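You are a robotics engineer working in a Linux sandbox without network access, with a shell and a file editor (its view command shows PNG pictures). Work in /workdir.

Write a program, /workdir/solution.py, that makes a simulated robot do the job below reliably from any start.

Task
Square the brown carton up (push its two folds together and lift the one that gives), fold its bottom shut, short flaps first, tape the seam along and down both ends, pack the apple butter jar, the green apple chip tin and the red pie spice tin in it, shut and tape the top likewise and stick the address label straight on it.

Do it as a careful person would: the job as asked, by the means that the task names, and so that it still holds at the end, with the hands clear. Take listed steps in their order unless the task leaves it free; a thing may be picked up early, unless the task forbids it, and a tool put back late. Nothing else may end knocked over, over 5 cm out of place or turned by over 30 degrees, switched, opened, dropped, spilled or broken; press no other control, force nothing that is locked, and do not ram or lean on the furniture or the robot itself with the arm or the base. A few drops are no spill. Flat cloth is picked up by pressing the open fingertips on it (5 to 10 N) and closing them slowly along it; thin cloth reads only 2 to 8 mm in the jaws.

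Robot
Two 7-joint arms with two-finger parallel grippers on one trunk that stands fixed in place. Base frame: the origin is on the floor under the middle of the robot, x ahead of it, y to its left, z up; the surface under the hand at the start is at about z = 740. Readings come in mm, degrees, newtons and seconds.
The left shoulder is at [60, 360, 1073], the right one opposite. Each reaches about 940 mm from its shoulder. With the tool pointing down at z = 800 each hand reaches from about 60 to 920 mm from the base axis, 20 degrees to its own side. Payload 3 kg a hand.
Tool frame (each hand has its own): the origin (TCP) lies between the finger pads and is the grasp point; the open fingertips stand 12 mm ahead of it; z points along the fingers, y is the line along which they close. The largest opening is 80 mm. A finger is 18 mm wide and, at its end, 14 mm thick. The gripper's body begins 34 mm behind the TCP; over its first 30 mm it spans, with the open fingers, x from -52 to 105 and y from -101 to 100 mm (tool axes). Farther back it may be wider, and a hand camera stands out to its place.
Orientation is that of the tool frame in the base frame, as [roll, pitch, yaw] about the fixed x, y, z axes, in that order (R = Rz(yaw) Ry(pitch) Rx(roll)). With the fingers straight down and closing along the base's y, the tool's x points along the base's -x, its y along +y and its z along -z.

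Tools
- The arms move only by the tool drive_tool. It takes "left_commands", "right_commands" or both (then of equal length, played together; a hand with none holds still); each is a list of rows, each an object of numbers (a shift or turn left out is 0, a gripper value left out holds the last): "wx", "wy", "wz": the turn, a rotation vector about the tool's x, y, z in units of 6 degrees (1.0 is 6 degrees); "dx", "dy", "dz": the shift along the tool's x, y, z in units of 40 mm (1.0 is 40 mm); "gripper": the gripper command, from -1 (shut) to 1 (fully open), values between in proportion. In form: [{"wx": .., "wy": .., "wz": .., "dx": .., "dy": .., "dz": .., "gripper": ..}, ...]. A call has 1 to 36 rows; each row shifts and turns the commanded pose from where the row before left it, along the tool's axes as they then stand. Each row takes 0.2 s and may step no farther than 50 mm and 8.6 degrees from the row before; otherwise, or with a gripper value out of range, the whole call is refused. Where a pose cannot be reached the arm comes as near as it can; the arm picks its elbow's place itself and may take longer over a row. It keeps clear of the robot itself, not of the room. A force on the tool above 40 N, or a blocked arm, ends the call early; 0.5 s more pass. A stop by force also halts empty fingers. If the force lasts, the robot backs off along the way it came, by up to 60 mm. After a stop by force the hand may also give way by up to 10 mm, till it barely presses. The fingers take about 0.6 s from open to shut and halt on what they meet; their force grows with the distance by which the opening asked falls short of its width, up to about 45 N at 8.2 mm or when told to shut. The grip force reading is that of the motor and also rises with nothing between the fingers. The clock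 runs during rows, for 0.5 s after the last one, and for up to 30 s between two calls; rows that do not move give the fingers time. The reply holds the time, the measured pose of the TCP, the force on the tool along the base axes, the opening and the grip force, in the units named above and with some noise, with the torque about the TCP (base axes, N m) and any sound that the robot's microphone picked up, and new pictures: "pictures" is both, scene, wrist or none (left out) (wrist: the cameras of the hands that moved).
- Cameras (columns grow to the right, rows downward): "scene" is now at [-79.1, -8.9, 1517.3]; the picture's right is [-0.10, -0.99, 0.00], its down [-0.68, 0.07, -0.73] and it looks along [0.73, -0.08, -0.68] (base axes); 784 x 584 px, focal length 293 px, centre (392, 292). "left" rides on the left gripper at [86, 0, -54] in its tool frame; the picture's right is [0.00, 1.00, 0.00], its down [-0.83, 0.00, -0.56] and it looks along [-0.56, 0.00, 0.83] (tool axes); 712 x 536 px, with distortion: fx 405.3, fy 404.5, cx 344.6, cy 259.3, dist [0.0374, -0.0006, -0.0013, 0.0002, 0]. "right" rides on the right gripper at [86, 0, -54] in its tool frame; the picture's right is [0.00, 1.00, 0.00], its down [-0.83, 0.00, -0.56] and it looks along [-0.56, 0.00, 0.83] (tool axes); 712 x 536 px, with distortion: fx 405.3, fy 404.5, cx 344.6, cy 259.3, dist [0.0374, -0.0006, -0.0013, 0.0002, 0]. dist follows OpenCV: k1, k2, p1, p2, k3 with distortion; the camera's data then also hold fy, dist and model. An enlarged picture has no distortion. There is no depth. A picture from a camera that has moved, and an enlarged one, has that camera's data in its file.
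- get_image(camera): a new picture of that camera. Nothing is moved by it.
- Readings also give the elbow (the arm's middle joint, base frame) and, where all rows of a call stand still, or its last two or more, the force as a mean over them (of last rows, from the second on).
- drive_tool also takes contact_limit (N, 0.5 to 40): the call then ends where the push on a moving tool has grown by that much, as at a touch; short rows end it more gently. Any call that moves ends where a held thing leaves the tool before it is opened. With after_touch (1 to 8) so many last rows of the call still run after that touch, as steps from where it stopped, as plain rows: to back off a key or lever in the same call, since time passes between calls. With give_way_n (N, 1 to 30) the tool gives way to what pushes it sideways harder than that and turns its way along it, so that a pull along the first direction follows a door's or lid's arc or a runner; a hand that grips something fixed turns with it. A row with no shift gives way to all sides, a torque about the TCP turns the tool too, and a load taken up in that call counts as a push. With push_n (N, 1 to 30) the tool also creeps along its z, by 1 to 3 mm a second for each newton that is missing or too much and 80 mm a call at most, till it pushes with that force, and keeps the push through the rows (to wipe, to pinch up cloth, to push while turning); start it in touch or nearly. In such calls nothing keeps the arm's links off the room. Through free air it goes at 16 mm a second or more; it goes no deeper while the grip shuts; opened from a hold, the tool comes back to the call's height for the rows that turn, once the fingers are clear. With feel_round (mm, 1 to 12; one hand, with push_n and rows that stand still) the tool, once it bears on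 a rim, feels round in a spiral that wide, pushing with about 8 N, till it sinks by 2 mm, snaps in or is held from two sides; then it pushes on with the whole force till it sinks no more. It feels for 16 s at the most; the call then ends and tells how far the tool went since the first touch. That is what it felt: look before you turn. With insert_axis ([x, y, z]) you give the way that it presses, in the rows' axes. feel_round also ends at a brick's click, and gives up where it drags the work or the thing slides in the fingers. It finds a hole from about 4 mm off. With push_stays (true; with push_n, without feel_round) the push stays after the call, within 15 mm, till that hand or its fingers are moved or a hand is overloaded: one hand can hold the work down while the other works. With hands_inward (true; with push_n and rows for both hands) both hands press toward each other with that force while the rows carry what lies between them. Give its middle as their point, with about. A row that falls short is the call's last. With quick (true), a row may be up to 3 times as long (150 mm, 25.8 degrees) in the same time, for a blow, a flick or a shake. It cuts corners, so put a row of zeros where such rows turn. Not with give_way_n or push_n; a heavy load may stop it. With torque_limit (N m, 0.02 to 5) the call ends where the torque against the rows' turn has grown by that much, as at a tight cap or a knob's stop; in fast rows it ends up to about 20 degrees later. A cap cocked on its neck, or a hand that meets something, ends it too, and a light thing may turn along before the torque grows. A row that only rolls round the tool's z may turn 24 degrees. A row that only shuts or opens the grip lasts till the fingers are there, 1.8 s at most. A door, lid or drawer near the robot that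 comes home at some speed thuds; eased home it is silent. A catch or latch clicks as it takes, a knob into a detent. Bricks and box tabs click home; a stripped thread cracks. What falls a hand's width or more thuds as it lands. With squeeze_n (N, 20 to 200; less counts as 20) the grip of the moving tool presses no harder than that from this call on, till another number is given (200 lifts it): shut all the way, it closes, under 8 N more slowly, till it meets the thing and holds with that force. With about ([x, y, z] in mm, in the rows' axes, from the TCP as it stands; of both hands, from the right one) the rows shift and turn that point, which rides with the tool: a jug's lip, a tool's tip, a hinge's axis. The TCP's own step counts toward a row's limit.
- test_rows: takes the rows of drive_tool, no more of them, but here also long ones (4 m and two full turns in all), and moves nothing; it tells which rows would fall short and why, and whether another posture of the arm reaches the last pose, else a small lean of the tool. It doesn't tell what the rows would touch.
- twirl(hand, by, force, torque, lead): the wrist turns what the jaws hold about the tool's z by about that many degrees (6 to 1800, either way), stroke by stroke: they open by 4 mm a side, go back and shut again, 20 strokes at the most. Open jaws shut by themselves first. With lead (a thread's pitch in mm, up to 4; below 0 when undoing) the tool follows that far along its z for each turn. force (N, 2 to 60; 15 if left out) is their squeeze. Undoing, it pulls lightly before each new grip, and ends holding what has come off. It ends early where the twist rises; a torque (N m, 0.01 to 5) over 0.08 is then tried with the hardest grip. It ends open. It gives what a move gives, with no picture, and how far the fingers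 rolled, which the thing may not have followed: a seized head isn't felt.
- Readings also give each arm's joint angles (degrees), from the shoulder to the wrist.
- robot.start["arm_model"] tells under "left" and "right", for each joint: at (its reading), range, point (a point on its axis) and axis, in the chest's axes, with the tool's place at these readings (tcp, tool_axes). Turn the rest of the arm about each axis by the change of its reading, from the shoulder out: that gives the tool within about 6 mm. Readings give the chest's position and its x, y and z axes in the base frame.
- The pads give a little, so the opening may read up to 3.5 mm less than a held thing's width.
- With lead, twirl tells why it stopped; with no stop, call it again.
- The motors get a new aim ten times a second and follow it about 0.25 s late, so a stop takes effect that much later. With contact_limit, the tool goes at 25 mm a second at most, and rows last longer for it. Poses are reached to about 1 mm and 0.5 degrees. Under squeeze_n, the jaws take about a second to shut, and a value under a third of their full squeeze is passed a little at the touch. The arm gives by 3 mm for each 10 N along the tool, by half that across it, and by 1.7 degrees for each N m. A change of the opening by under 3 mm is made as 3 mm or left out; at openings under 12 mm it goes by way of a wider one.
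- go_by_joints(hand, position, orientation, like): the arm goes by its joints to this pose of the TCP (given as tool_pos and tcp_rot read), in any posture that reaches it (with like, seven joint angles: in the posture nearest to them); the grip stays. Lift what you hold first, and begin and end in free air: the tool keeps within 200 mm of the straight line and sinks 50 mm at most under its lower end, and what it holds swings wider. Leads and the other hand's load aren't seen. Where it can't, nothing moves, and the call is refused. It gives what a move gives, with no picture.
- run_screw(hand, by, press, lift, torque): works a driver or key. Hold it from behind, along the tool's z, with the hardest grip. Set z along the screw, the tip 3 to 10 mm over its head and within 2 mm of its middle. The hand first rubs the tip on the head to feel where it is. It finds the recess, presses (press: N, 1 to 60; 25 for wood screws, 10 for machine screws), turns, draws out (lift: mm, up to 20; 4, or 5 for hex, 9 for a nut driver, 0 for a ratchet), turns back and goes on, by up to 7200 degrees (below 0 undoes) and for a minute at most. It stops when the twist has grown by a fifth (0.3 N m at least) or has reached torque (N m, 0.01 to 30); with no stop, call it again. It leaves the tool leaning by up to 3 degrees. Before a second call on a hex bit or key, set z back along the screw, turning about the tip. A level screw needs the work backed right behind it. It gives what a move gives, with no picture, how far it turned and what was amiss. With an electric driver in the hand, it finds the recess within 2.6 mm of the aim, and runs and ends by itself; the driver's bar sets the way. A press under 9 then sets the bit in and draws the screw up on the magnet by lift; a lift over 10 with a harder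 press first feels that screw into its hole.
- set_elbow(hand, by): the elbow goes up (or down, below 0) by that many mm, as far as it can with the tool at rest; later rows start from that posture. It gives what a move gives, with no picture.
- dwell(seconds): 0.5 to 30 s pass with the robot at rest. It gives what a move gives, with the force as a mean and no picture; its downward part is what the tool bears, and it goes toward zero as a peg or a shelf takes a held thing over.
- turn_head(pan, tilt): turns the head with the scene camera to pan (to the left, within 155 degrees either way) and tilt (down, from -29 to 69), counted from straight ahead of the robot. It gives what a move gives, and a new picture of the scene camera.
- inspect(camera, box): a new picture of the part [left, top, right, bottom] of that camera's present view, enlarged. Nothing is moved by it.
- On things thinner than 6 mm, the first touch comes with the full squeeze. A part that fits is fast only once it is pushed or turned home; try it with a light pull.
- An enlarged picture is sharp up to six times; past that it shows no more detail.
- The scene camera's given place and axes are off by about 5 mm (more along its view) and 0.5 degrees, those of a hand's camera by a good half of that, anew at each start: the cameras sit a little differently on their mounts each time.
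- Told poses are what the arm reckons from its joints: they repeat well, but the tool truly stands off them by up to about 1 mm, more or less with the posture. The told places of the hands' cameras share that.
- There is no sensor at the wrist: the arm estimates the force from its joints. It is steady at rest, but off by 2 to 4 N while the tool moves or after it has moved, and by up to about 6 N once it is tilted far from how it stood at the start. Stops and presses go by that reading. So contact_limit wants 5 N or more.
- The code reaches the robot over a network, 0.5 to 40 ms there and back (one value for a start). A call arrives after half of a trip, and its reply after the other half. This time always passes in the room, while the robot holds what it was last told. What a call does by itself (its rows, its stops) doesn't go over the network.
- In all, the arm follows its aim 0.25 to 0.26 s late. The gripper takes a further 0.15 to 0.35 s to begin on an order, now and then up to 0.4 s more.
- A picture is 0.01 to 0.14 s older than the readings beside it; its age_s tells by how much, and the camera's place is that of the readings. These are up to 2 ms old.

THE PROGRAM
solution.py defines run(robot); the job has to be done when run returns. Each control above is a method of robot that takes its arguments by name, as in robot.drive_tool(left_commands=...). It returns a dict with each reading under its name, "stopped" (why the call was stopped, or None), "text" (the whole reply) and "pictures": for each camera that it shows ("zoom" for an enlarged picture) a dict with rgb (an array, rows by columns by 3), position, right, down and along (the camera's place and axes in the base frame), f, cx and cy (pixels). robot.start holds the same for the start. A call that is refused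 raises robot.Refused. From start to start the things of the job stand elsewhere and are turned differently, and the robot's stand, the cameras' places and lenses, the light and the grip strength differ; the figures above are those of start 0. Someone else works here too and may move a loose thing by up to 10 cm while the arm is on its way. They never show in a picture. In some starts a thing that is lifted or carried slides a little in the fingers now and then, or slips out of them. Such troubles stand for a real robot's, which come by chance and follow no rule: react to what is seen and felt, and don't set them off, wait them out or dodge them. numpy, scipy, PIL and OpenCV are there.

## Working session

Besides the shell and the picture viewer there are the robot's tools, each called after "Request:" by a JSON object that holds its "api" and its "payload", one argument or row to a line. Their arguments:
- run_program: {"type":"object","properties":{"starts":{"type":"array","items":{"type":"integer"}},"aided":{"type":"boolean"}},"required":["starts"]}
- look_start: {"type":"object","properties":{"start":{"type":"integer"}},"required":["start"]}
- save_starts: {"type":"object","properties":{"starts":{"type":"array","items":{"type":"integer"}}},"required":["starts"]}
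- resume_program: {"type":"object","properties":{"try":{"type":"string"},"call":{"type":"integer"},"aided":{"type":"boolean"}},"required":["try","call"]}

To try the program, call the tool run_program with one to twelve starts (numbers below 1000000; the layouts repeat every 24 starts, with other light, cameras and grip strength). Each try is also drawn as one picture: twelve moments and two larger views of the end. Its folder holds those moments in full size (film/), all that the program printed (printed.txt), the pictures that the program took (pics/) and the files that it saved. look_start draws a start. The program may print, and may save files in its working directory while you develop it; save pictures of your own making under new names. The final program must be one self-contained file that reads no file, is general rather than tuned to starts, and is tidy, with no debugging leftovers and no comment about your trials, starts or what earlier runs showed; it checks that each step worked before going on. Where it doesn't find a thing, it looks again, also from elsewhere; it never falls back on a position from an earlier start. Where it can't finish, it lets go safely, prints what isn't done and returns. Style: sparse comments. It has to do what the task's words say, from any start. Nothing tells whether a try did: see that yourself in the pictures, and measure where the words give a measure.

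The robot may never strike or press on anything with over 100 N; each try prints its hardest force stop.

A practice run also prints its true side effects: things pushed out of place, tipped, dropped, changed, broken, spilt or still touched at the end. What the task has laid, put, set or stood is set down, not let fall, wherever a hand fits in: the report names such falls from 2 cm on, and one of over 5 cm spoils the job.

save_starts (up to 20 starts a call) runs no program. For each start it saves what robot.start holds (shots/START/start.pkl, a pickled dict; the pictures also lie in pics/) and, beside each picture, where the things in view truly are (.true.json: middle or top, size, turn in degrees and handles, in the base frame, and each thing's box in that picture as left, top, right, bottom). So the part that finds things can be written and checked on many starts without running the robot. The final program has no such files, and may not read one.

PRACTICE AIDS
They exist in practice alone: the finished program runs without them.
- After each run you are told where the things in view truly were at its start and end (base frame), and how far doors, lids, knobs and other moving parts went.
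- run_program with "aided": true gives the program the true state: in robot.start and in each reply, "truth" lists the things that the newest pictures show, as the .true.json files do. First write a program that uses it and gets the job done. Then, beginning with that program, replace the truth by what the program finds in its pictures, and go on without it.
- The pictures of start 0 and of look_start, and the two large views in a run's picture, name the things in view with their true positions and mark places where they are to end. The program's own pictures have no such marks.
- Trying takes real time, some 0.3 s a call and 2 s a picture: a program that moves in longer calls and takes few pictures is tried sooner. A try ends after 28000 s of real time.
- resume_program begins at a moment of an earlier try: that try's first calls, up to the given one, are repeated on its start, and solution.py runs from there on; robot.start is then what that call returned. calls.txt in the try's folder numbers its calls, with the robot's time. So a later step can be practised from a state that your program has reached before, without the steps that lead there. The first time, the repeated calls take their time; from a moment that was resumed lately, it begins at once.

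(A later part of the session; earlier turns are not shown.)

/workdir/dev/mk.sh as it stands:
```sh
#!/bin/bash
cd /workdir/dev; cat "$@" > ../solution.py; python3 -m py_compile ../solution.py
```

View /workdir/v/a.png

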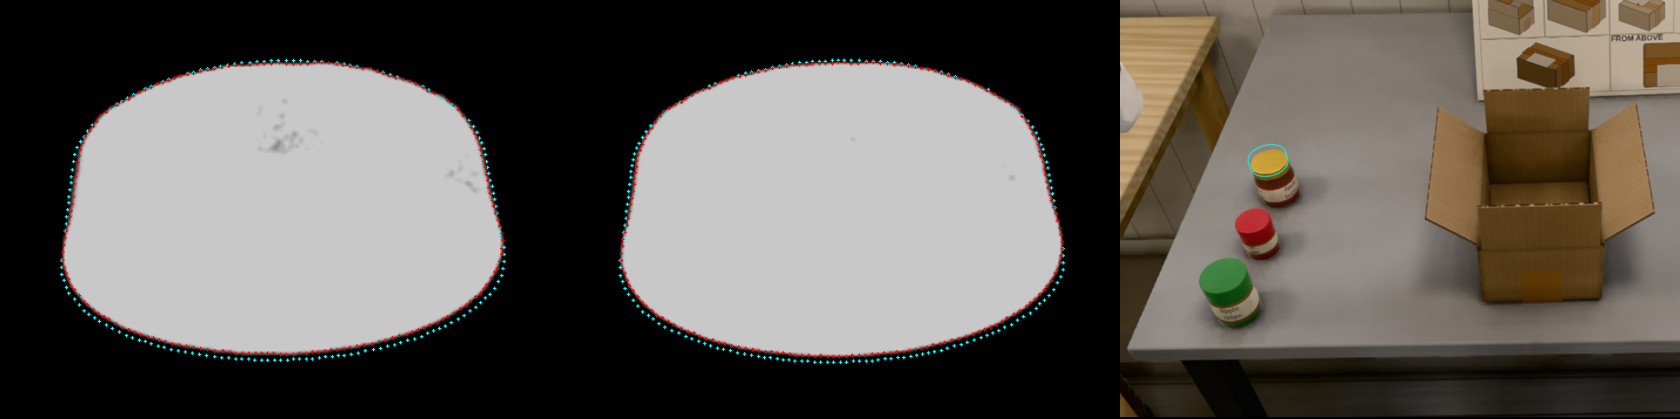

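```bash
cd /workdir; ls; wc -l src/*; cat src/f_job.py
```

```text
__pycache__
aik.py
bak
bed.py
dev
ds.py
go.sh
kin.py
lg.sh
lib.py
margins.py
mk.sh
mkstate.py
mont.py
pics
runs
shots
solution.py
src
start0
t1.py
t10.py
t11.py
t12.py
t13.py
t14.py
t15.py
t16.py
t17.py
t18.py
t19.py
t2.py
t20.py
t21.py
t22.py
t23.py
t24.py
t25.py
t26.py
t27.py
t28.py
t29.py
t3.py
t30.py
t31.py
t32.py
t33.py
t34.py
t35.py
t36.py
t37.py
t38.py
t4.py
t5.py
t6.py
t7.py
t8.py
t9.py
tools.py
v
x.sh
  132 src/a_math.py
  115 src/b_things.py
  301 src/c_eyes.py
  199 src/d_arms.py
   78 src/e_sight.py
  274 src/f_job.py
  197 src/g_square.py
  126 src/h_close.py
  255 src/i_tape.py
  136 src/i_tape_fallen.py
  182 src/j_pack.py
  121 src/k_label.py
   32 src/z_run.py
 2148 total


# ---------------------------------------------------------------- the job's state

Site = namedtuple('Site', 'work flat shelf')


class Job:
    def __init__(self, robot):
        self.arms = Arms(robot)
        self.eyes = Eyes(self.arms)
        self.goods = {}  # those that stand on the table
        self.packed = {}
        self.fold_heights = itertools.cycle((9, 10.5, 8))
        self.box = self.gun = self.gun_home = self.label = self.site = self.lifted = None
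        self.bottom_up, self.flaps = True, OPEN
        self.squeezed = self.tape_run = self.tipped = False

    def rim(self):
        """The height of the upper long flaps' hinges."""
        return TABLE + 2 * LONG_HINGE + (FLAP if self.bottom_up else CARD / 2) + 0.5

    def on_box(self, along, across, z):
        return level(self.box, z) + along * heading(self.box[2]) + across * heading(self.box[2] + 90)

    def standing_carton(self):
        return standing_carton(self.box, self.flaps, 90, self.bottom_up)

    def attempt(self, step, tries=3):
        """Repeats a step, which looks afresh each time, until it works."""
        for tries_left in reversed(range(tries)):
            try:
                return step(self)
            except Trouble as trouble:
                if not tries_left:
                    raise
                print(f'Trying again: {trouble}')
                self.arms.let_go()

    def obstacles(self):
        return self.goods if self.bottom_up else {**self.goods, OPEN_CARTON: self.box}

    def locate_flat_carton(self):
        self.arms.home()
        place = find_flat_carton(self.eyes.zoom_at(self.box, 230), self.eyes.table)
        self.box = self.eyes.search('flat carton', find_flat_carton, 'left') if place is None else place

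    def locate_box(self, name, shape, guesses=((),), doubt=(), above=0):
        """Fits the carton's place near where it should be, and any further parameters from their guesses."""
        eyes, options = self.eyes, dict(doubt=V(30, 30, 15, *doubt), slack=1.8)
        looks = ((partial(eyes.zoom_at, self.box, 150, 260), (0,)), (partial(eyes.zoom_at, self.box, 250, 260), (-70, 0, 70)),
                 (partial(eyes.look_over, 'left', self.box, 480, 220), (-70, 0, 70)))
        self.arms.home()
        for look, shifts in looks:
            views = [look()]
            starts = [V(*self.box + shift, *guess) for shift in block(shifts, shifts, (0,)) for guess in guesses]
            found = best_fit(shape, starts, views[0], 'card', 0.7, reaches=(30, 20, 10, 5, 3, 2), **options)
            if found is not None:
                break
        else:
            raise Trouble(f'the carton is not seen {name}')
        if above:
            views.append(eyes.look_over('left', found, above, 170, found[2] + 180))
            found, _ = fit(shape, found, views, 'card', (5, 3, 2), **options)
        self.arms.home('left')
        self.box = found[:3]
        return found[3:], views


def look_round(job):
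    """Finds everything and picks the places to work at."""
    eyes = job.eyes
    job.arms.home()
    job.box = eyes.survey()
    job.gun = eyes.search('tape gun', find_gun, 'right')
    job.label = eyes.search('address label', find_label, 'right')
    for good in GOODS:
        job.goods[good] = look_for(job, good)[:2]
    feeder_side = feeder(job.label)[0][:, 1].max()
    table = eyes.table
    free_to = table.front + 380 if table.leaflet is None else table.leaflet[:, 0].min()
    x = max(table.front + 90, np.clip(free_to - 225, 525, 610))
    flat = V(x, max(40, feeder_side + 305), -90)
    # This place and turn of the seam leave the taping arm the most room in its joints.
    y, azimuth = (np.interp(x, (525, 610, 645), values) for values in ((80, 10, -15), (10, 1, -3)))
    work = V(x, max(y, feeder_side + 130), azimuth)
    job.site = Site(work, flat, max(flat[1] + 335, job.box[1] + 250))


# ---------------------------------------------------------------- the jar and the tins

HAND_POINTS = np.vstack([block((-9, 9), (-54, -40, 40, 54), (TIP,)), block((-9, 9), (-66, 66), (-9,)),
                         block((-28, 28), range(-102, 103, 17), (-37, -68, -100)), block((-52,), (-20, 20), (-45, -83)),
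                         block((50, 68, 86), (-13, 13), (-37,)), block((105,), (-13, 13), (-52,)),
                         drum((0, 0), 48, (-110, -140))[::3]])
FIRM, SHALLOW = 16, 2  # how far from a good's top the TCP holds it
RAISING = ((180, -30), (0, 50))  # turns and tilts from which the hand can bring a fallen good upright

# The camera lies toward the azimuth; a positive tilt raises it.
Clasp = namedtuple('Clasp', 'x y z azimuth tilt')


def clasp_pose(clasp, up=0):
    x, y, z, azimuth, tilt = clasp
    return pose((x, y, z + up), aim(sin(tilt) * heading(azimuth) - cos(tilt) * Z, heading(azimuth)))


def clasp_way(start, end, up):
    return [clasp_pose(clasp, up) for clasp in np.linspace(start, end, 10)]


def upright_clasps(good, place, tilts, depth):
    return [Clasp(*place, TABLE + good.height - depth, azimuth, tilt) for tilt in tilts for azimuth in range(75, 256, 15)]


def fallen_clasps(good, place, turns_and_tilts):
    grip = level(place) - (good.height / 2 - FIRM) * heading(place[2])
    return [Clasp(*grip[:2], TABLE + good.radius + 2, (place[2] + turn + 40) % 360 - 40, tilt) for turn, tilt in turns_and_tilts]


def room(good, things, points):
    """How far the points keep from the things other than that good."""
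    return min([np.hypot(*(points[points[:, 2] < TABLE + other.height + 8, :2] - place[:2]).T).min(initial=999) - other.radius
                for other, place in things.items() if other != good], default=50)


def best_clasp(good, things, clasps):
    """The one in which the left hand keeps clearest of the other things and of its joints' limits, or None."""
    rated = []
    for clasp in clasps:
        clear = room(good, things, carry(clasp_pose(clasp), HAND_POINTS))
        margin = leeway('left', clasp_pose(clasp), clasp_pose(clasp, 110)) if clear > 7 else -1
        if margin > 5:
            rated.append((min(clear, 25) + min(margin, 25) - 0.3 * abs(clasp.tilt) - 0.04 * abs(clasp.azimuth - 180), clasp))
    return max(rated)[1] if rated else None


def packing_clasp(good, things):
    return best_clasp(good, things, upright_clasps(good, things[good], [good.tilt], SHALLOW))


def holds(arms, good):
    return abs(arms.opening('left') + 1.5 - 2 * good.lid_radius) < 6


def look_for(job, good):
    return job.eyes.search(good.name, lambda view, table: find_good(view, table, good, job.gun), 'left')


def approach(job, good, clasp):
    """Brings the open hand over a standing good and aims the clasp anew by its camera."""
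    arms, top = job.arms, TABLE + good.height - clasp.z
    arms.go('left', [clasp_pose(clasp, 130), clasp_pose(clasp, top + 50)], jaws=80)
    arms.go('left', clasp_pose(clasp, top + 26), step=15, wait=2)
    view = job.eyes.look('left')
    place, outlined = fit(partial(lid, good), V(*clasp[:2]), [view], good.colour, (10, 5, 3))
    filled = view.tone(good.colour)[silhouette(view, lid(good, place)) > 0].mean()
    if apart(place, clasp) > 10 or max(outlined, filled) < 0.55:
        raise Trouble(f'the {good.name} is not where it was')
    return Clasp(*place, *clasp[2:])


def take_good(job, good, clasp):
    arms = job.arms
    if arms.go('left', clasp_pose(clasp), step=10, wait=1, contact_limit=9):
        raise Trouble(f'the fingers struck the {good.name}')
    arms.grip('left', 0)
    if not holds(arms, good):
        raise Trouble(f'the fingers missed the {good.name}')


def carrying_way(job, good, start, end):
    """Low over the table, where a fall does little harm: round the other things if it can be, else over them."""
    def detour(p):
        return apart(start, p) + apart(p, end)

    held = drum((0, 0), good.radius + 10, (TABLE + 10,))
    middle = np.add(start, end) / 2
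    spots = block(np.arange(job.eyes.table.front + 50, max(start.x, end.x), 30), np.linspace(start.y, end.y, 7), (0,))
    for spot in [middle, *sorted(spots, key=detour)]:
        via = V(*spot[:2], *middle[2:])
        way = clasp_way(start, via, 26) + clasp_way(via, end, 26)[1:]
        swept = np.vstack([[*carry(T, HAND_POINTS), *held + level(T[:3, 3], 0)] for T in way[2:-2]])
        if room(good, job.obstacles(), swept) > 7 and leeway('left', *way[::3]) > 5:
            return way
    return clasp_way(start, end, 92)


def move_good(job, good, start, end):
    arms, way = job.arms, carrying_way(job, good, start, end)
    take_good(job, good, start)
    arms.go('left', way + [clasp_pose(end, 20)], step=20, turn=6)
    if not holds(arms, good):
        raise Trouble(f'the {good.name} slipped out of the fingers')
    arms.go('left', clasp_pose(end, -1), step=5, wait=1, contact_limit=7)
    arms.grip('left', 80)
    arms.go('left', clasp_pose(end, 110), step=25)
    job.goods[good] = V(end.x, end.y)


def shelved(job, good):
    return job.goods[good][1] > job.site.shelf - 8 and packing_clasp(good, job.goods) is not None


def shelf_places(job, good):
    """Free places beside the working area from which this good, and those already there, can be packed."""
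    table, shelf = job.eyes.table, job.site.shelf
    near = max(table.front + 50, 480)
    spots = block(np.arange(near, 810, 20), np.arange(shelf, table.left - 45, 20), (0,))[:, :2]
    for spacing, spot in itertools.product((95, 75), sorted(spots, key=lambda p: p[0] + 0.7 * p[1])):
        goods = {**job.goods, good: spot}
        if all(apart(spot, place) > spacing for other, place in goods.items() if other != good):
            if all(packing_clasp(other, goods) for other in goods if other == good or shelved(job, other)):
                yield spot


def plan_aside(job, goods):
    """The first of these goods that can be put aside, with the clasps for taking it and for setting it down."""
    for good in goods:
        pick = partial(best_clasp, good, job.obstacles())
        start = pick(upright_clasps(good, job.goods[good], (0, -15, -25, -35, -42), FIRM))
        for spot in shelf_places(job, good) if start else ():
            end = pick(upright_clasps(good, spot, [start.tilt], FIRM))
            if end:
                return good, start, end
    raise Trouble('the goods stand so that the hand cannot get at them')


def put_aside(job, goods):
    good, start, end = plan_aside(job, goods)
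    move_good(job, good, approach(job, good, start), end)


def plan_raising(job, good, place):
    """Clasps that stand a fallen good on the shelf or lay it where this can be done next, or None."""
    pick = partial(best_clasp, good, job.obstacles())
    for hold in (*RAISING, *itertools.product((180, 0), (0, -20, 25))):
        start = pick(fallen_clasps(good, place, [hold]))
        for spot in shelf_places(job, good) if start else ():
            if hold in RAISING:
                end = pick(upright_clasps(good, spot, [start.tilt - math.copysign(90, start.tilt)], FIRM))
            else:
                places = [p for p in block(spot[:1], spot[1:], range(-90, 91, 30)) if pick(fallen_clasps(good, p, RAISING))]
                end = pick([clasp for p in places for clasp in fallen_clasps(good, p, [hold])])
            if end and leeway('left', *clasp_way(start, end, 60)) > 5:
                return start, end
    return None


def locate_goods(job):
    """Finds the goods that are still on the table, and stands up any that has fallen over."""
    for _ in range(6):
        places = {good: look_for(job, good) for good in job.goods}
        job.goods = {good: place[:2] for good, place in places.items()}
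        fallen = next((good for good in places if len(places[good]) == 3), None)
        if fallen is None:
            return
        clasps = plan_raising(job, fallen, places[fallen])
        if clasps:
            job.arms.go('left', [clasp_pose(clasps[0], up) for up in (220, 130, 70)], jaws=80, step=30)
            move_good(job, fallen, *clasps)
        else:
            put_aside(job, [good for good in places if 0 < apart(places[good], places[fallen]) < 130])
    raise Trouble('the goods do not stay upright')


def make_room(job):
    for _ in range(6):
        locate_goods(job)
        in_the_way = [good for good in GOODS if not shelved(job, good)]
        if not in_the_way:
            return
        put_aside(job, sorted(in_the_way, key=lambda good: -good.tilt))
    raise Trouble('the goods are still in the way')
```

```bash
cd /workdir; cat t38.py; cat t21.py; cat mk.sh
```

```text
from t28 import *
run='108_start204'
L,vs,table,place=survey(run)
p,share=fit(flat_carton, place, vs[1:], 'card', (28, 14, 6, 3, 3, 3), list(L.values()), slack=3)
print(share,[(l.grey,l.error) for l in L.values()])
g=GOODS[0]; ims=[]
for n in ('337_left','365_left'):
    v=View(tools.load(f'runs/{run}/pics/{n}.png'),L['left'])
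    for s in ((701,375),(705,370)):
        pl,o=fit(partial(lid,g),V(*s),[v],g.colour,(10,5,3)); m=silhouette(v,lid(g,pl))>0
        print(pl,o,v.tone('gold')[m].mean(), np.percentile(v.rgb[m]/v.lens.grey,(10,50,90),axis=0)*100)
    ims.append(show(v,'gold',lid(g,pl),3,tone=True))
for n in ('359_zoom','360_zoom','361_zoom'):
    v=View(tools.load(f'runs/{run}/pics/{n}.png'),L['scene']); print([find_good(v,table,g,V(739,-552)) for g in GOODS])
ims.append(draw(v,lid(GOODS[0],(701,375))))
sheet(ims,3,560)
import sys,os,json,cv2,numpy as np
from PIL import Image
run=sys.argv[1]; starts=sys.argv[2:]
def tile(d,n,w=320,h=240):
    im=Image.open(f'{d}/pics/{n}.png').convert('RGB')
    k=min(w/im.width,h/im.height); im=im.resize((int(im.width*k),int(im.height*k)),Image.LANCZOS)
    c=Image.new('RGB',(w,h)); c.paste(im,(0,0)); a=np.array(c)
    cv2.putText(a,d[-3:]+' '+n,(3,14),0,0.45,(255,255,0),1); return a
rows=[]
for s in starts:
    d=f'runs/{run}_start{s}'
    names=sorted((f[:-4] for f in os.listdir(d+'/pics') if f.endswith('.png')),key=lambda n:int(n.split('_')[0]))
    kind=[n.split('_')[1] for n in names]; num=[int(n.split('_')[0]) for n in names]
    tri=[i+1 for i in range(len(names)-3) if kind[i]=='right' and kind[i+1:i+4]==['zoom','left','left'] and num[i+1]-num[i]>25]
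    pos=[json.load(open(f'{d}/pics/{n}.json')) for n in names]
    b,t=tri[0],tri[-1]
    goods=[i for i in range(b,t) if kind[i]=='left' and kind[i-1]=='left' and num[i]-num[i-1]>7]
    last=[i for i in range(t,len(names)) if kind[i]=='left'][-1]
    rows.append(np.hstack([tile(d,names[i]) for i in (b,b+2,goods[-1],t,t+2,last)]))
Image.fromarray(np.vstack(rows)).save('v/a.png')
#!/bin/sh
# mk.sh [extra dev files] : builds solution.py from src/ (plus dev files)
cd /workdir; cat src/[a-z]_*.py "$@" > solution.py
python3 -m py_compile solution.py
```

```bash
cd /workdir; cat src/c_eyes.py src/e_sight.py
```

```text
# ---------------------------------------------------------------- pictures

class Lens:
    """What is learnt about a camera: the table's colour in it and the error of its told place."""

    def __init__(self, mm, degrees):
        self.grey = V(150, 150, 150)
        self.error = np.zeros(6)
        self.doubt = V(mm, mm, mm, degrees, degrees, degrees)


class View:
    def __init__(self, picture, lens):
        self.lens, self.f, self.centre = lens, picture['f'], V(picture['cx'], picture['cy'])
        rgb = np.ascontiguousarray(picture['rgb'], np.uint8)
        if picture.get('dist') is not None:
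            def matrix(fy):
                return np.array([[self.f, 0, picture['cx']], [0, fy, picture['cy']], [0, 0, 1]], float)
            rgb = cv2.undistort(rgb, matrix(picture['fy']), V(*picture['dist']), None, matrix(self.f))
        self.rgb = cv2.GaussianBlur(rgb.astype(np.float32), (0, 0), 0.7)
        self.size = V(rgb.shape[1], rgb.shape[0])
        axes = np.column_stack([picture['right'], picture['down'], picture['along']])
        self.told = pose(picture['position'], Rotation.from_matrix(axes).as_matrix())

    def frame(self):
        error = self.lens.error
        return self.told @ pose(error[:3], Rotation.from_rotvec(error[3:], degrees=True).as_matrix())

    def project(self, points):
        p = carry(inverse(self.frame()), points)
        return self.centre + self.f * p[..., :2] / np.maximum(p[..., 2:], 1)

    def shows(self, uv, border=0):
        return ((uv >= border) & (uv <= self.size - 1 - border)).all(-1)

    def pixels_per_mm(self, point):
        return self.f / np.linalg.norm(point - self.told[:3, 3])

    def tone(self, colour):
        """How much each pixel is of that colour, from 0 to 1."""
        r, g, b = np.moveaxis(self.rgb / self.lens.grey.astype(np.float32), -1, 0)
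        total = r + g + b + 0.4

        def ramp(value, low, high):
            return np.clip((value - low) / (high - low), 0, 1)

        warm = (r - b) / total
        if colour == 'warm':
            return ramp(warm, 0.06, 0.14)
        if colour == 'card':
            return ramp(warm, 0.04, 0.15) * ramp((g - b) / total, 0.01, 0.05)
        # A lid's sheen adds white, which lowers its colour's share of the total but hardly its amount.
        if colour == 'gold':
            yellow = np.minimum(r, g) - b
            return np.maximum(ramp(yellow / total, 0.13, 0.21), ramp(yellow, 0.32, 0.44)) * ramp(g / (r + 0.01), 0.66, 0.74)
        if colour == 'green':
            return ramp((g - np.maximum(r, b)) / np.minimum(total, 2), 0.03, 0.15)
        if colour == 'red':
            return np.maximum(ramp((r - 1.6 * np.maximum(g, b)) / total, 0.03, 0.2), ramp(r - g - abs(g - b), 0.25, 0.5))
        if colour == 'white':
            return ramp(np.minimum(r, np.minimum(g, b)), 0.3, 1.8)
        if colour == 'paper':
            return ramp(warm, 0.02, 0.04) * ramp(warm, 0.13, 0.11) * ramp(g, 0.85, 1.0)
        if colour == 'dark':
            return ramp(g, 0.6, 0.5) * ramp(warm, 0.015, -0.015)
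        return ramp(abs(warm), 0.06, 0.04) * ramp(g, 0.72, 0.8)

    def learn_grey(self, points):
        """Takes the commonest colour at these points for the table's."""
        uv = self.project(points)
        colours = sample(self.rgb, uv[self.shows(uv, 4)][None])[0] + 1
        casts = colours / colours.sum(1, keepdims=True)
        plain = np.linalg.norm(casts - 1 / 3, axis=1) < 0.07
        near = np.linalg.norm(casts - np.median(casts[plain], axis=0), axis=1) < 0.015
        self.lens.grey = np.median(colours[near], axis=0)


def sample(image, uv):
    uv = uv.astype(np.float32)
    return cv2.remap(image, uv[..., 0], uv[..., 1], cv2.INTER_LINEAR, borderValue=0)


class Plan:
    """A level grid of points, for seeing a picture from straight above."""

    def __init__(self, xs, ys, z, cell=2):
        self.xs, self.ys, self.cell = np.arange(*xs, cell), np.arange(*ys, cell), cell
        self.points = block(self.xs, self.ys, (z,)).reshape(len(self.xs), len(self.ys), 3)

    def tone(self, view, colour):
        return sample(view.tone(colour), view.project(self.points))

    def blobs(self, mask, least, opening=6, closing=0):
        """The points of each patch of at least that area, largest first."""
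        mask = mask.astype(np.uint8)
        for operation, mm in ((cv2.MORPH_CLOSE, closing), (cv2.MORPH_OPEN, opening)):
            mask = cv2.morphologyEx(mask, operation, np.ones((int(mm / self.cell) | 1,) * 2, np.uint8))
        _, labels, stats, _ = cv2.connectedComponentsWithStats(mask, connectivity=4)
        areas = stats[1:, cv2.CC_STAT_AREA] * self.cell ** 2
        return [self.points[labels == i + 1][:, :2] for i in np.argsort(-areas) if areas[i] >= least]


def rectangle(points):
    """Middle, azimuth of the long side, length and width of the least rectangle round the points."""
    middle, (a, b), azimuth = cv2.minAreaRect(points.astype(np.float32))
    return V(*middle), azimuth + (90 if b > a else 0), max(a, b), min(a, b)


def silhouette(view, solids):
    cover = np.zeros(view.rgb.shape[:2], np.uint8)
    for solid in solids:
        hull = cv2.convexHull(np.clip(view.project(solid), -2e3, 4e3).astype(np.float32))
        cv2.fillConvexPoly(cover, np.round(hull * 16).astype(np.int32), 1, shift=4)
    return cover


class Outline:
    """Points on the outline of convex solids, each matched to the picture's nearest falling edge.

    The last `veils` solids are of another colour and only hide the rest.
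    """

    def __init__(self, view, tone, solids, reach, veils=0):
        self.view, corners = view, np.vstack(solids)
        self.scale = view.pixels_per_mm(corners.mean(0))
        uv = view.project(corners)
        spacing = max(3, np.ptp(uv, axis=0).sum() / 150)
        rows, first = [], 0
        for solid in solids[:len(solids) - veils]:
            hull = first + cv2.convexHull(uv[first:first + len(solid)].astype(np.float32), returnPoints=False)[:, 0]
            for i, j in zip(hull, np.roll(hull, -1)):
                n = min(200, int(np.linalg.norm(uv[j] - uv[i]) / spacing + 0.7))
                rows += [(i, j, (k + 0.5) / n) for k in range(n)]
            first += len(solid)
        rows = np.array(rows).reshape(-1, 3)
        self.i, self.j, self.t = rows[:, 0].astype(int), rows[:, 1].astype(int), rows[:, 2:]
        self.normal = unit(uv[self.j] - uv[self.i])[:, ::-1] * V(1, -1)
        here = self.points(corners)
        beyond = here[:, None] + V(2, 2 + 4 * self.scale)[:, None] * self.normal[:, None]
        keep = view.shows(here, 8) & ~sample(silhouette(view, solids), beyond).any(1)
        self.count = max(keep.sum(), 1)
        offsets = np.arange(-reach * self.scale - 2, reach * self.scale + 2.1, 0.5)
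        profile = sample(tone, here[:, None] + offsets[:, None] * self.normal[:, None])
        fall, offsets = np.maximum(profile[:, :-6] - profile[:, 6:], 0), offsets[3:-3]
        peak = (fall * (1 - 0.4 * abs(offsets) / offsets[-1])).argmax(1)
        strength = fall[np.arange(len(fall)), peak]
        weight = np.maximum(fall - strength[:, None] / 2, 0) * (abs(offsets - offsets[peak, None]) < 3.1) + 1e-9
        self.edge = here + ((weight @ offsets) / weight.sum(1))[:, None] * self.normal
        self.keep = keep & (strength > 0.25 * np.ptp(np.percentile(profile, (5, 95))) + 0.04) & view.shows(self.edge, 6)

    def points(self, corners):
        return self.view.project(corners[self.i] * (1 - self.t) + corners[self.j] * self.t)

    def misfit(self, corners):
        return ((self.points(corners) - self.edge) * self.normal).sum(1)[self.keep] / self.scale


def fit(shape, start, views, colour, reaches=(14, 6, 3, 2), lenses=(), doubt=30, slack=1.2, veils=0):
    """Fits the parameters of shape, and the errors of the given lenses, to its outline in the views.

    Returns the parameters and the share of the outline that matches within slack mm, in the worst view.
    """
    n, tones = len(start), [view.tone(colour) for view in views]
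    prior = np.concatenate([start, np.zeros(6 * len(lenses))])
    doubts = np.concatenate([np.broadcast_to(doubt, n)] + [lens.doubt for lens in lenses])
    p = np.concatenate([start] + [lens.error for lens in lenses])

    def corners(q):
        for k, lens in enumerate(lenses):
            lens.error = q[n + 6 * k:n + 6 * k + 6]
        return np.vstack(shape(q[:n]))

    def misfit(q):
        points = corners(q)
        return np.concatenate([outline.misfit(points) for outline in outlines])

    for reach in reaches:
        outlines = [Outline(view, tone, shape(p[:n]), reach, veils) for view, tone in zip(views, tones)]
        r = misfit(p)
        J = np.column_stack([(misfit(p + 0.05 * axis) - r) / 0.05 for axis in np.eye(len(p))])
        step = np.zeros(len(p))
        for width in np.geomspace(reach, reach / 4, 5):
            weighted = J.T * (0.4 / (1 + ((r + J @ step) / width) ** 2))
            step = np.linalg.solve(weighted @ J + np.diag(doubts ** -2.0), -weighted @ r - (p - prior) / doubts ** 2)
        p = p + step
        points = corners(p)
    return p[:n], min((abs(o.misfit(points)) < slack + 0.7 / o.scale).sum() / o.count for o in outlines)


def best_fit(shape, starts, view, colour, least, **options):
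    fits = [fit(shape, start, [view], colour, **options) for start in starts]
    place, share = max(fits, key=lambda f: f[1], default=(None, 0))
    return place if share >= least else None


def share_of(view, colour, points):
    return float(sample(view.tone(colour), view.project(points)[None]).mean())


# ---------------------------------------------------------------- finding things

Table = namedtuple('Table', 'front left leaflet')


def find_table(view):
    view.learn_grey(Plan((560, 800), (-560, 480), TABLE, 8).points.reshape(-1, 3))
    plan = Plan((200, 1150), (-700, 900), TABLE, 4)
    bare = plan.tone(view, 'table') > 0.5
    under = (bare[:, abs(plan.ys) < 400].mean(1) < 0.06) & (plan.xs < 640)
    front = plan.xs[under].max(initial=plan.xs[0]) + 8
    strip = bare[(plan.xs > max(front + 10, 400)) & (plan.xs < 740)].mean(0) > 0.3
    off = np.convolve(strip, np.ones(20), 'full')[19:] == 0
    left = plan.ys[np.argmax(off & (plan.ys > 350))] - 4
    behind = (plan.points[..., 0] > front + 250) & (plan.points[..., 0] < front + 620) & (abs(plan.points[..., 1]) < 450)
    sheets = plan.blobs((plan.tone(view, 'paper') > 0.5) & behind, 8000, 20, 12)
    leaflet = cv2.convexHull(sheets[0].astype(np.float32))[:, 0] if sheets else None
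    return Table(front, left, leaflet)


def table_plan(table, z):
    return Plan((table.front - 70, table.front + 600), (table.left - 1320, table.left + 10), z)


def find_flat_carton(view, table):
    """The slots between the upper layer's flaps lie nearer to the left fold, which tells the ends apart."""
    def slots(place):
        across = [*range(-110, -60, 3), *range(60, 110, 3)]
        points = carry(standing(place, TABLE + 12), block(range(-44, -15), across, (0,))).reshape(29, -1, 3)
        shades = sample(view.rgb[..., 0], view.project(points)).mean(1)
        return 1 - shades.min() / (np.median(shades) + 1)

    plan = table_plan(table, TABLE + 9)
    card = (plan.tone(view, 'card') > 0.5) & (plan.points[..., 0] > table.front - 15)
    for blob in plan.blobs(card, 45000, 30, 10)[:2]:
        middle, azimuth, _, _ = rectangle(blob)
        starts = [V(*middle, wrap(azimuth + turn)) for turn in (0, 90, 180, 270)]
        fits = [fit(flat_carton, start, [view], 'card', (25, 14, 6, 3, 2)) for start in starts]
        place, share = max(fits, key=lambda f: min(f[1], 0.5) + slots(f[0]))
        if share > 0.4 and slots(place) > 0.07:
            return place
    return None


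def find_good(view, table, good, gun):
    """Its place (x, y) if it stands, or (x, y, azimuth) if it has fallen over."""
    def patches(z, least, opening):
        plan = table_plan(table, TABLE + z)
        middles = [blob.mean(0) for blob in plan.blobs(plan.tone(view, good.colour) > 0.5, least, opening)]
        return [p for p in middles if apart(p, gun) > 170][:5]

    def band(T, z, colour):
        facing = azimuth_of(carry(inverse(T), view.told[:3, 3]))
        return share_of(view, colour, carry(T, [good.radius * heading(facing + a) + z * Z for a in range(-40, 41, 10)]))

    def banded(place):
        T, depth = fallen_frame(good, place), good.lid_height - 4.5
        lid_first = band(T, good.height - depth, good.colour) > band(T, depth, good.colour) + 0.3
        return lid_first and band(T, 8, good.body_colour) > band(T, 24, good.body_colour) + 0.2

    upright = best_fit(partial(lid, good), patches(good.height - 8, 900, 14), view, good.colour, 0.6, slack=1.8)
    if upright is not None and band(pose(level(upright)), 8, good.body_colour) > 0.3:
        return upright
    starts = [V(*p + 20 * heading(a)[:2], a) for p in patches(good.radius + 10, 200, 6)[:3] for a in range(0, 360, 30)]
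    fits = [fit(partial(fallen_good, good), start, [view], good.body_colour, (20, 12, 6, 3, 2)) for start in starts]
    place, share = max((f for f in fits if banded(f[0])), key=lambda f: f[1], default=(None, 0))
    return place if share > (0.5 if upright is None else 0.7) else upright


def find_gun(view, table):
    plan = table_plan(table, TABLE + 50)
    blobs = plan.blobs(plan.tone(view, 'red') > 0.5, 1500, 8)[:6]
    starts = []
    for hub in blobs:
        for handle in blobs:
            way = hub.mean(0) - handle.mean(0)
            if 100 < np.linalg.norm(way) < 165 and rectangle(handle)[2] > 100:
                azimuth = azimuth_of(way) + wrap(rectangle(handle)[1] - azimuth_of(way), 180)
                starts.append(V(*(hub.mean(0) - (rot(Z, azimuth) @ HUB)[:2]), azimuth))
    return best_fit(gun_red_parts, starts, view, 'red', 0.6)


def find_label(view, table):
    """The label's middle and the azimuth from its free end to the end that lies on the feeder."""
    def on_feeder(place):
        return view.tone('dark')[silhouette(view, feeder(place)) > silhouette(view, label_sheet(place))].mean()

    plan = table_plan(table, LABEL_Z)
    dark, white = plan.tone(view, 'dark') > 0.5, plan.tone(view, 'white')
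    for blob in plan.blobs(dark & (plan.points[..., 0] > table.front + 5), 3000, 8, 6)[:4]:
        hull = cv2.convexHull(blob.astype(np.float32))
        if cv2.contourArea(hull) > 35000:
            continue
        near = np.linalg.norm(plan.points[..., :2] - hull[:, 0].mean(0), axis=-1) < 130
        for sheet in plan.blobs(near & (white > 0.85 * np.percentile(white[near], 95)), 4000, 10, 14)[:1]:
            middle, azimuth, _, _ = rectangle(sheet)
            place = best_fit(label_sheet, [V(*middle, azimuth)], view, 'white', 0.6, reaches=(5, 3, 2))
            if place is not None:
                return max((V(*place[:2], wrap(place[2] + turn)) for turn in (0, 180)), key=on_feeder)
    return None


# ---------------------------------------------------------------- looking

def camera_over(point, height, back, azimuth=180):
    """A hand pose whose camera is that far above the table and looks at the point from that azimuth."""
    return pose(level(point, TABLE + height - 54) + (back - 86) * heading(azimuth), down(azimuth))


class Eyes:
    def __init__(self, arms):
        self.arms = arms
        self.lenses = {'scene': Lens(6, 0.6), 'left': Lens(3, 0.35), 'right': Lens(3, 0.35)}
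        self.wide = self.table = None

    def look(self, camera):
        return View(self.arms.robot.get_image(camera=camera)['pictures'][camera], self.lenses[camera])

    def zoom(self, points):
        """An enlarged picture from the head that takes in these points."""
        uv = self.wide.project(points)
        size = self.wide.size
        half = size * np.clip((np.ptp(uv, axis=0) / size).max(), 1 / 6, 1) / 2
        middle = np.clip((uv.min(0) + uv.max(0)) / 2, half, size - half)
        reply = self.arms.robot.inspect(camera='scene', box=[*(middle - half).tolist(), *(middle + half).tolist()])
        return View(reply['pictures']['zoom'], self.lenses['scene'])

    def zoom_at(self, point, radius, height=0):
        return self.zoom(level(point) + block((-radius, radius), (-radius, radius), (0, height)))

    def zoom_across(self, right, left):
        return self.zoom(block((self.table.front - 20, self.table.front + 560), (right, left), (TABLE,)))

    def look_over(self, hand, point, height, back, azimuth=180):
        self.arms.go(hand, camera_over(point, height, back, azimuth), jaws=80, wait=2)
        return self.look(hand)

    def survey(self):
        """Finds the table and the flat carton, and uses the carton to true up all three cameras."""
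        for pan, tilt in ((0, 45), (0, 52), (8, 40)):
            reply = self.arms.call('turn_head', pan=pan, tilt=tilt)
            self.wide = View(reply['pictures']['scene'], self.lenses['scene'])
            self.table = find_table(self.wide)
            place = find_flat_carton(self.wide, self.table)
            if place is not None:
                break
        else:
            raise Trouble('the flat carton is not to be seen')
        views = [self.zoom_at(place, 210)]
        around = Plan((self.table.front + 10, place[0] + 200), (place[1] - 350, place[1] + 350), TABLE, 8).points
        for hand, side in (('left', 105), ('right', 255)):
            views += [self.look_over(hand, place, 360, 200, azimuth) for azimuth in (180, side)]
            views[-2].learn_grey(around.reshape(-1, 3))
            self.arms.home(hand)
        lenses = list(self.lenses.values())
        place, share = fit(flat_carton, place, views, 'card', (28, 14, 6, 3, 3, 3), lenses, slack=3)
        if share < 0.7:
            for lens in lenses:
                lens.error = np.zeros(6)
            raise Trouble('the cameras do not agree on where the carton lies')
        self.table = find_table(self.wide)
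        return place

    def search(self, name, finder, hand):
        """Looks for a thing with the head, and then from above with that hand."""
        table, side = self.table, 1 if hand == 'left' else -1
        self.arms.home()
        halves = [(-150, table.left), (table.left - 1300, 0)][::side]
        for half in halves:
            place = finder(self.zoom_across(*half), table)
            if place is not None:
                return place
        for y in (500, 250, 0):
            place = finder(self.look_over(hand, (min(table.front + 230, 760), side * y), 380, 230), table)
            if place is not None:
                self.arms.home(hand)
                return place
        raise Trouble(f'the {name} is not to be seen')
```

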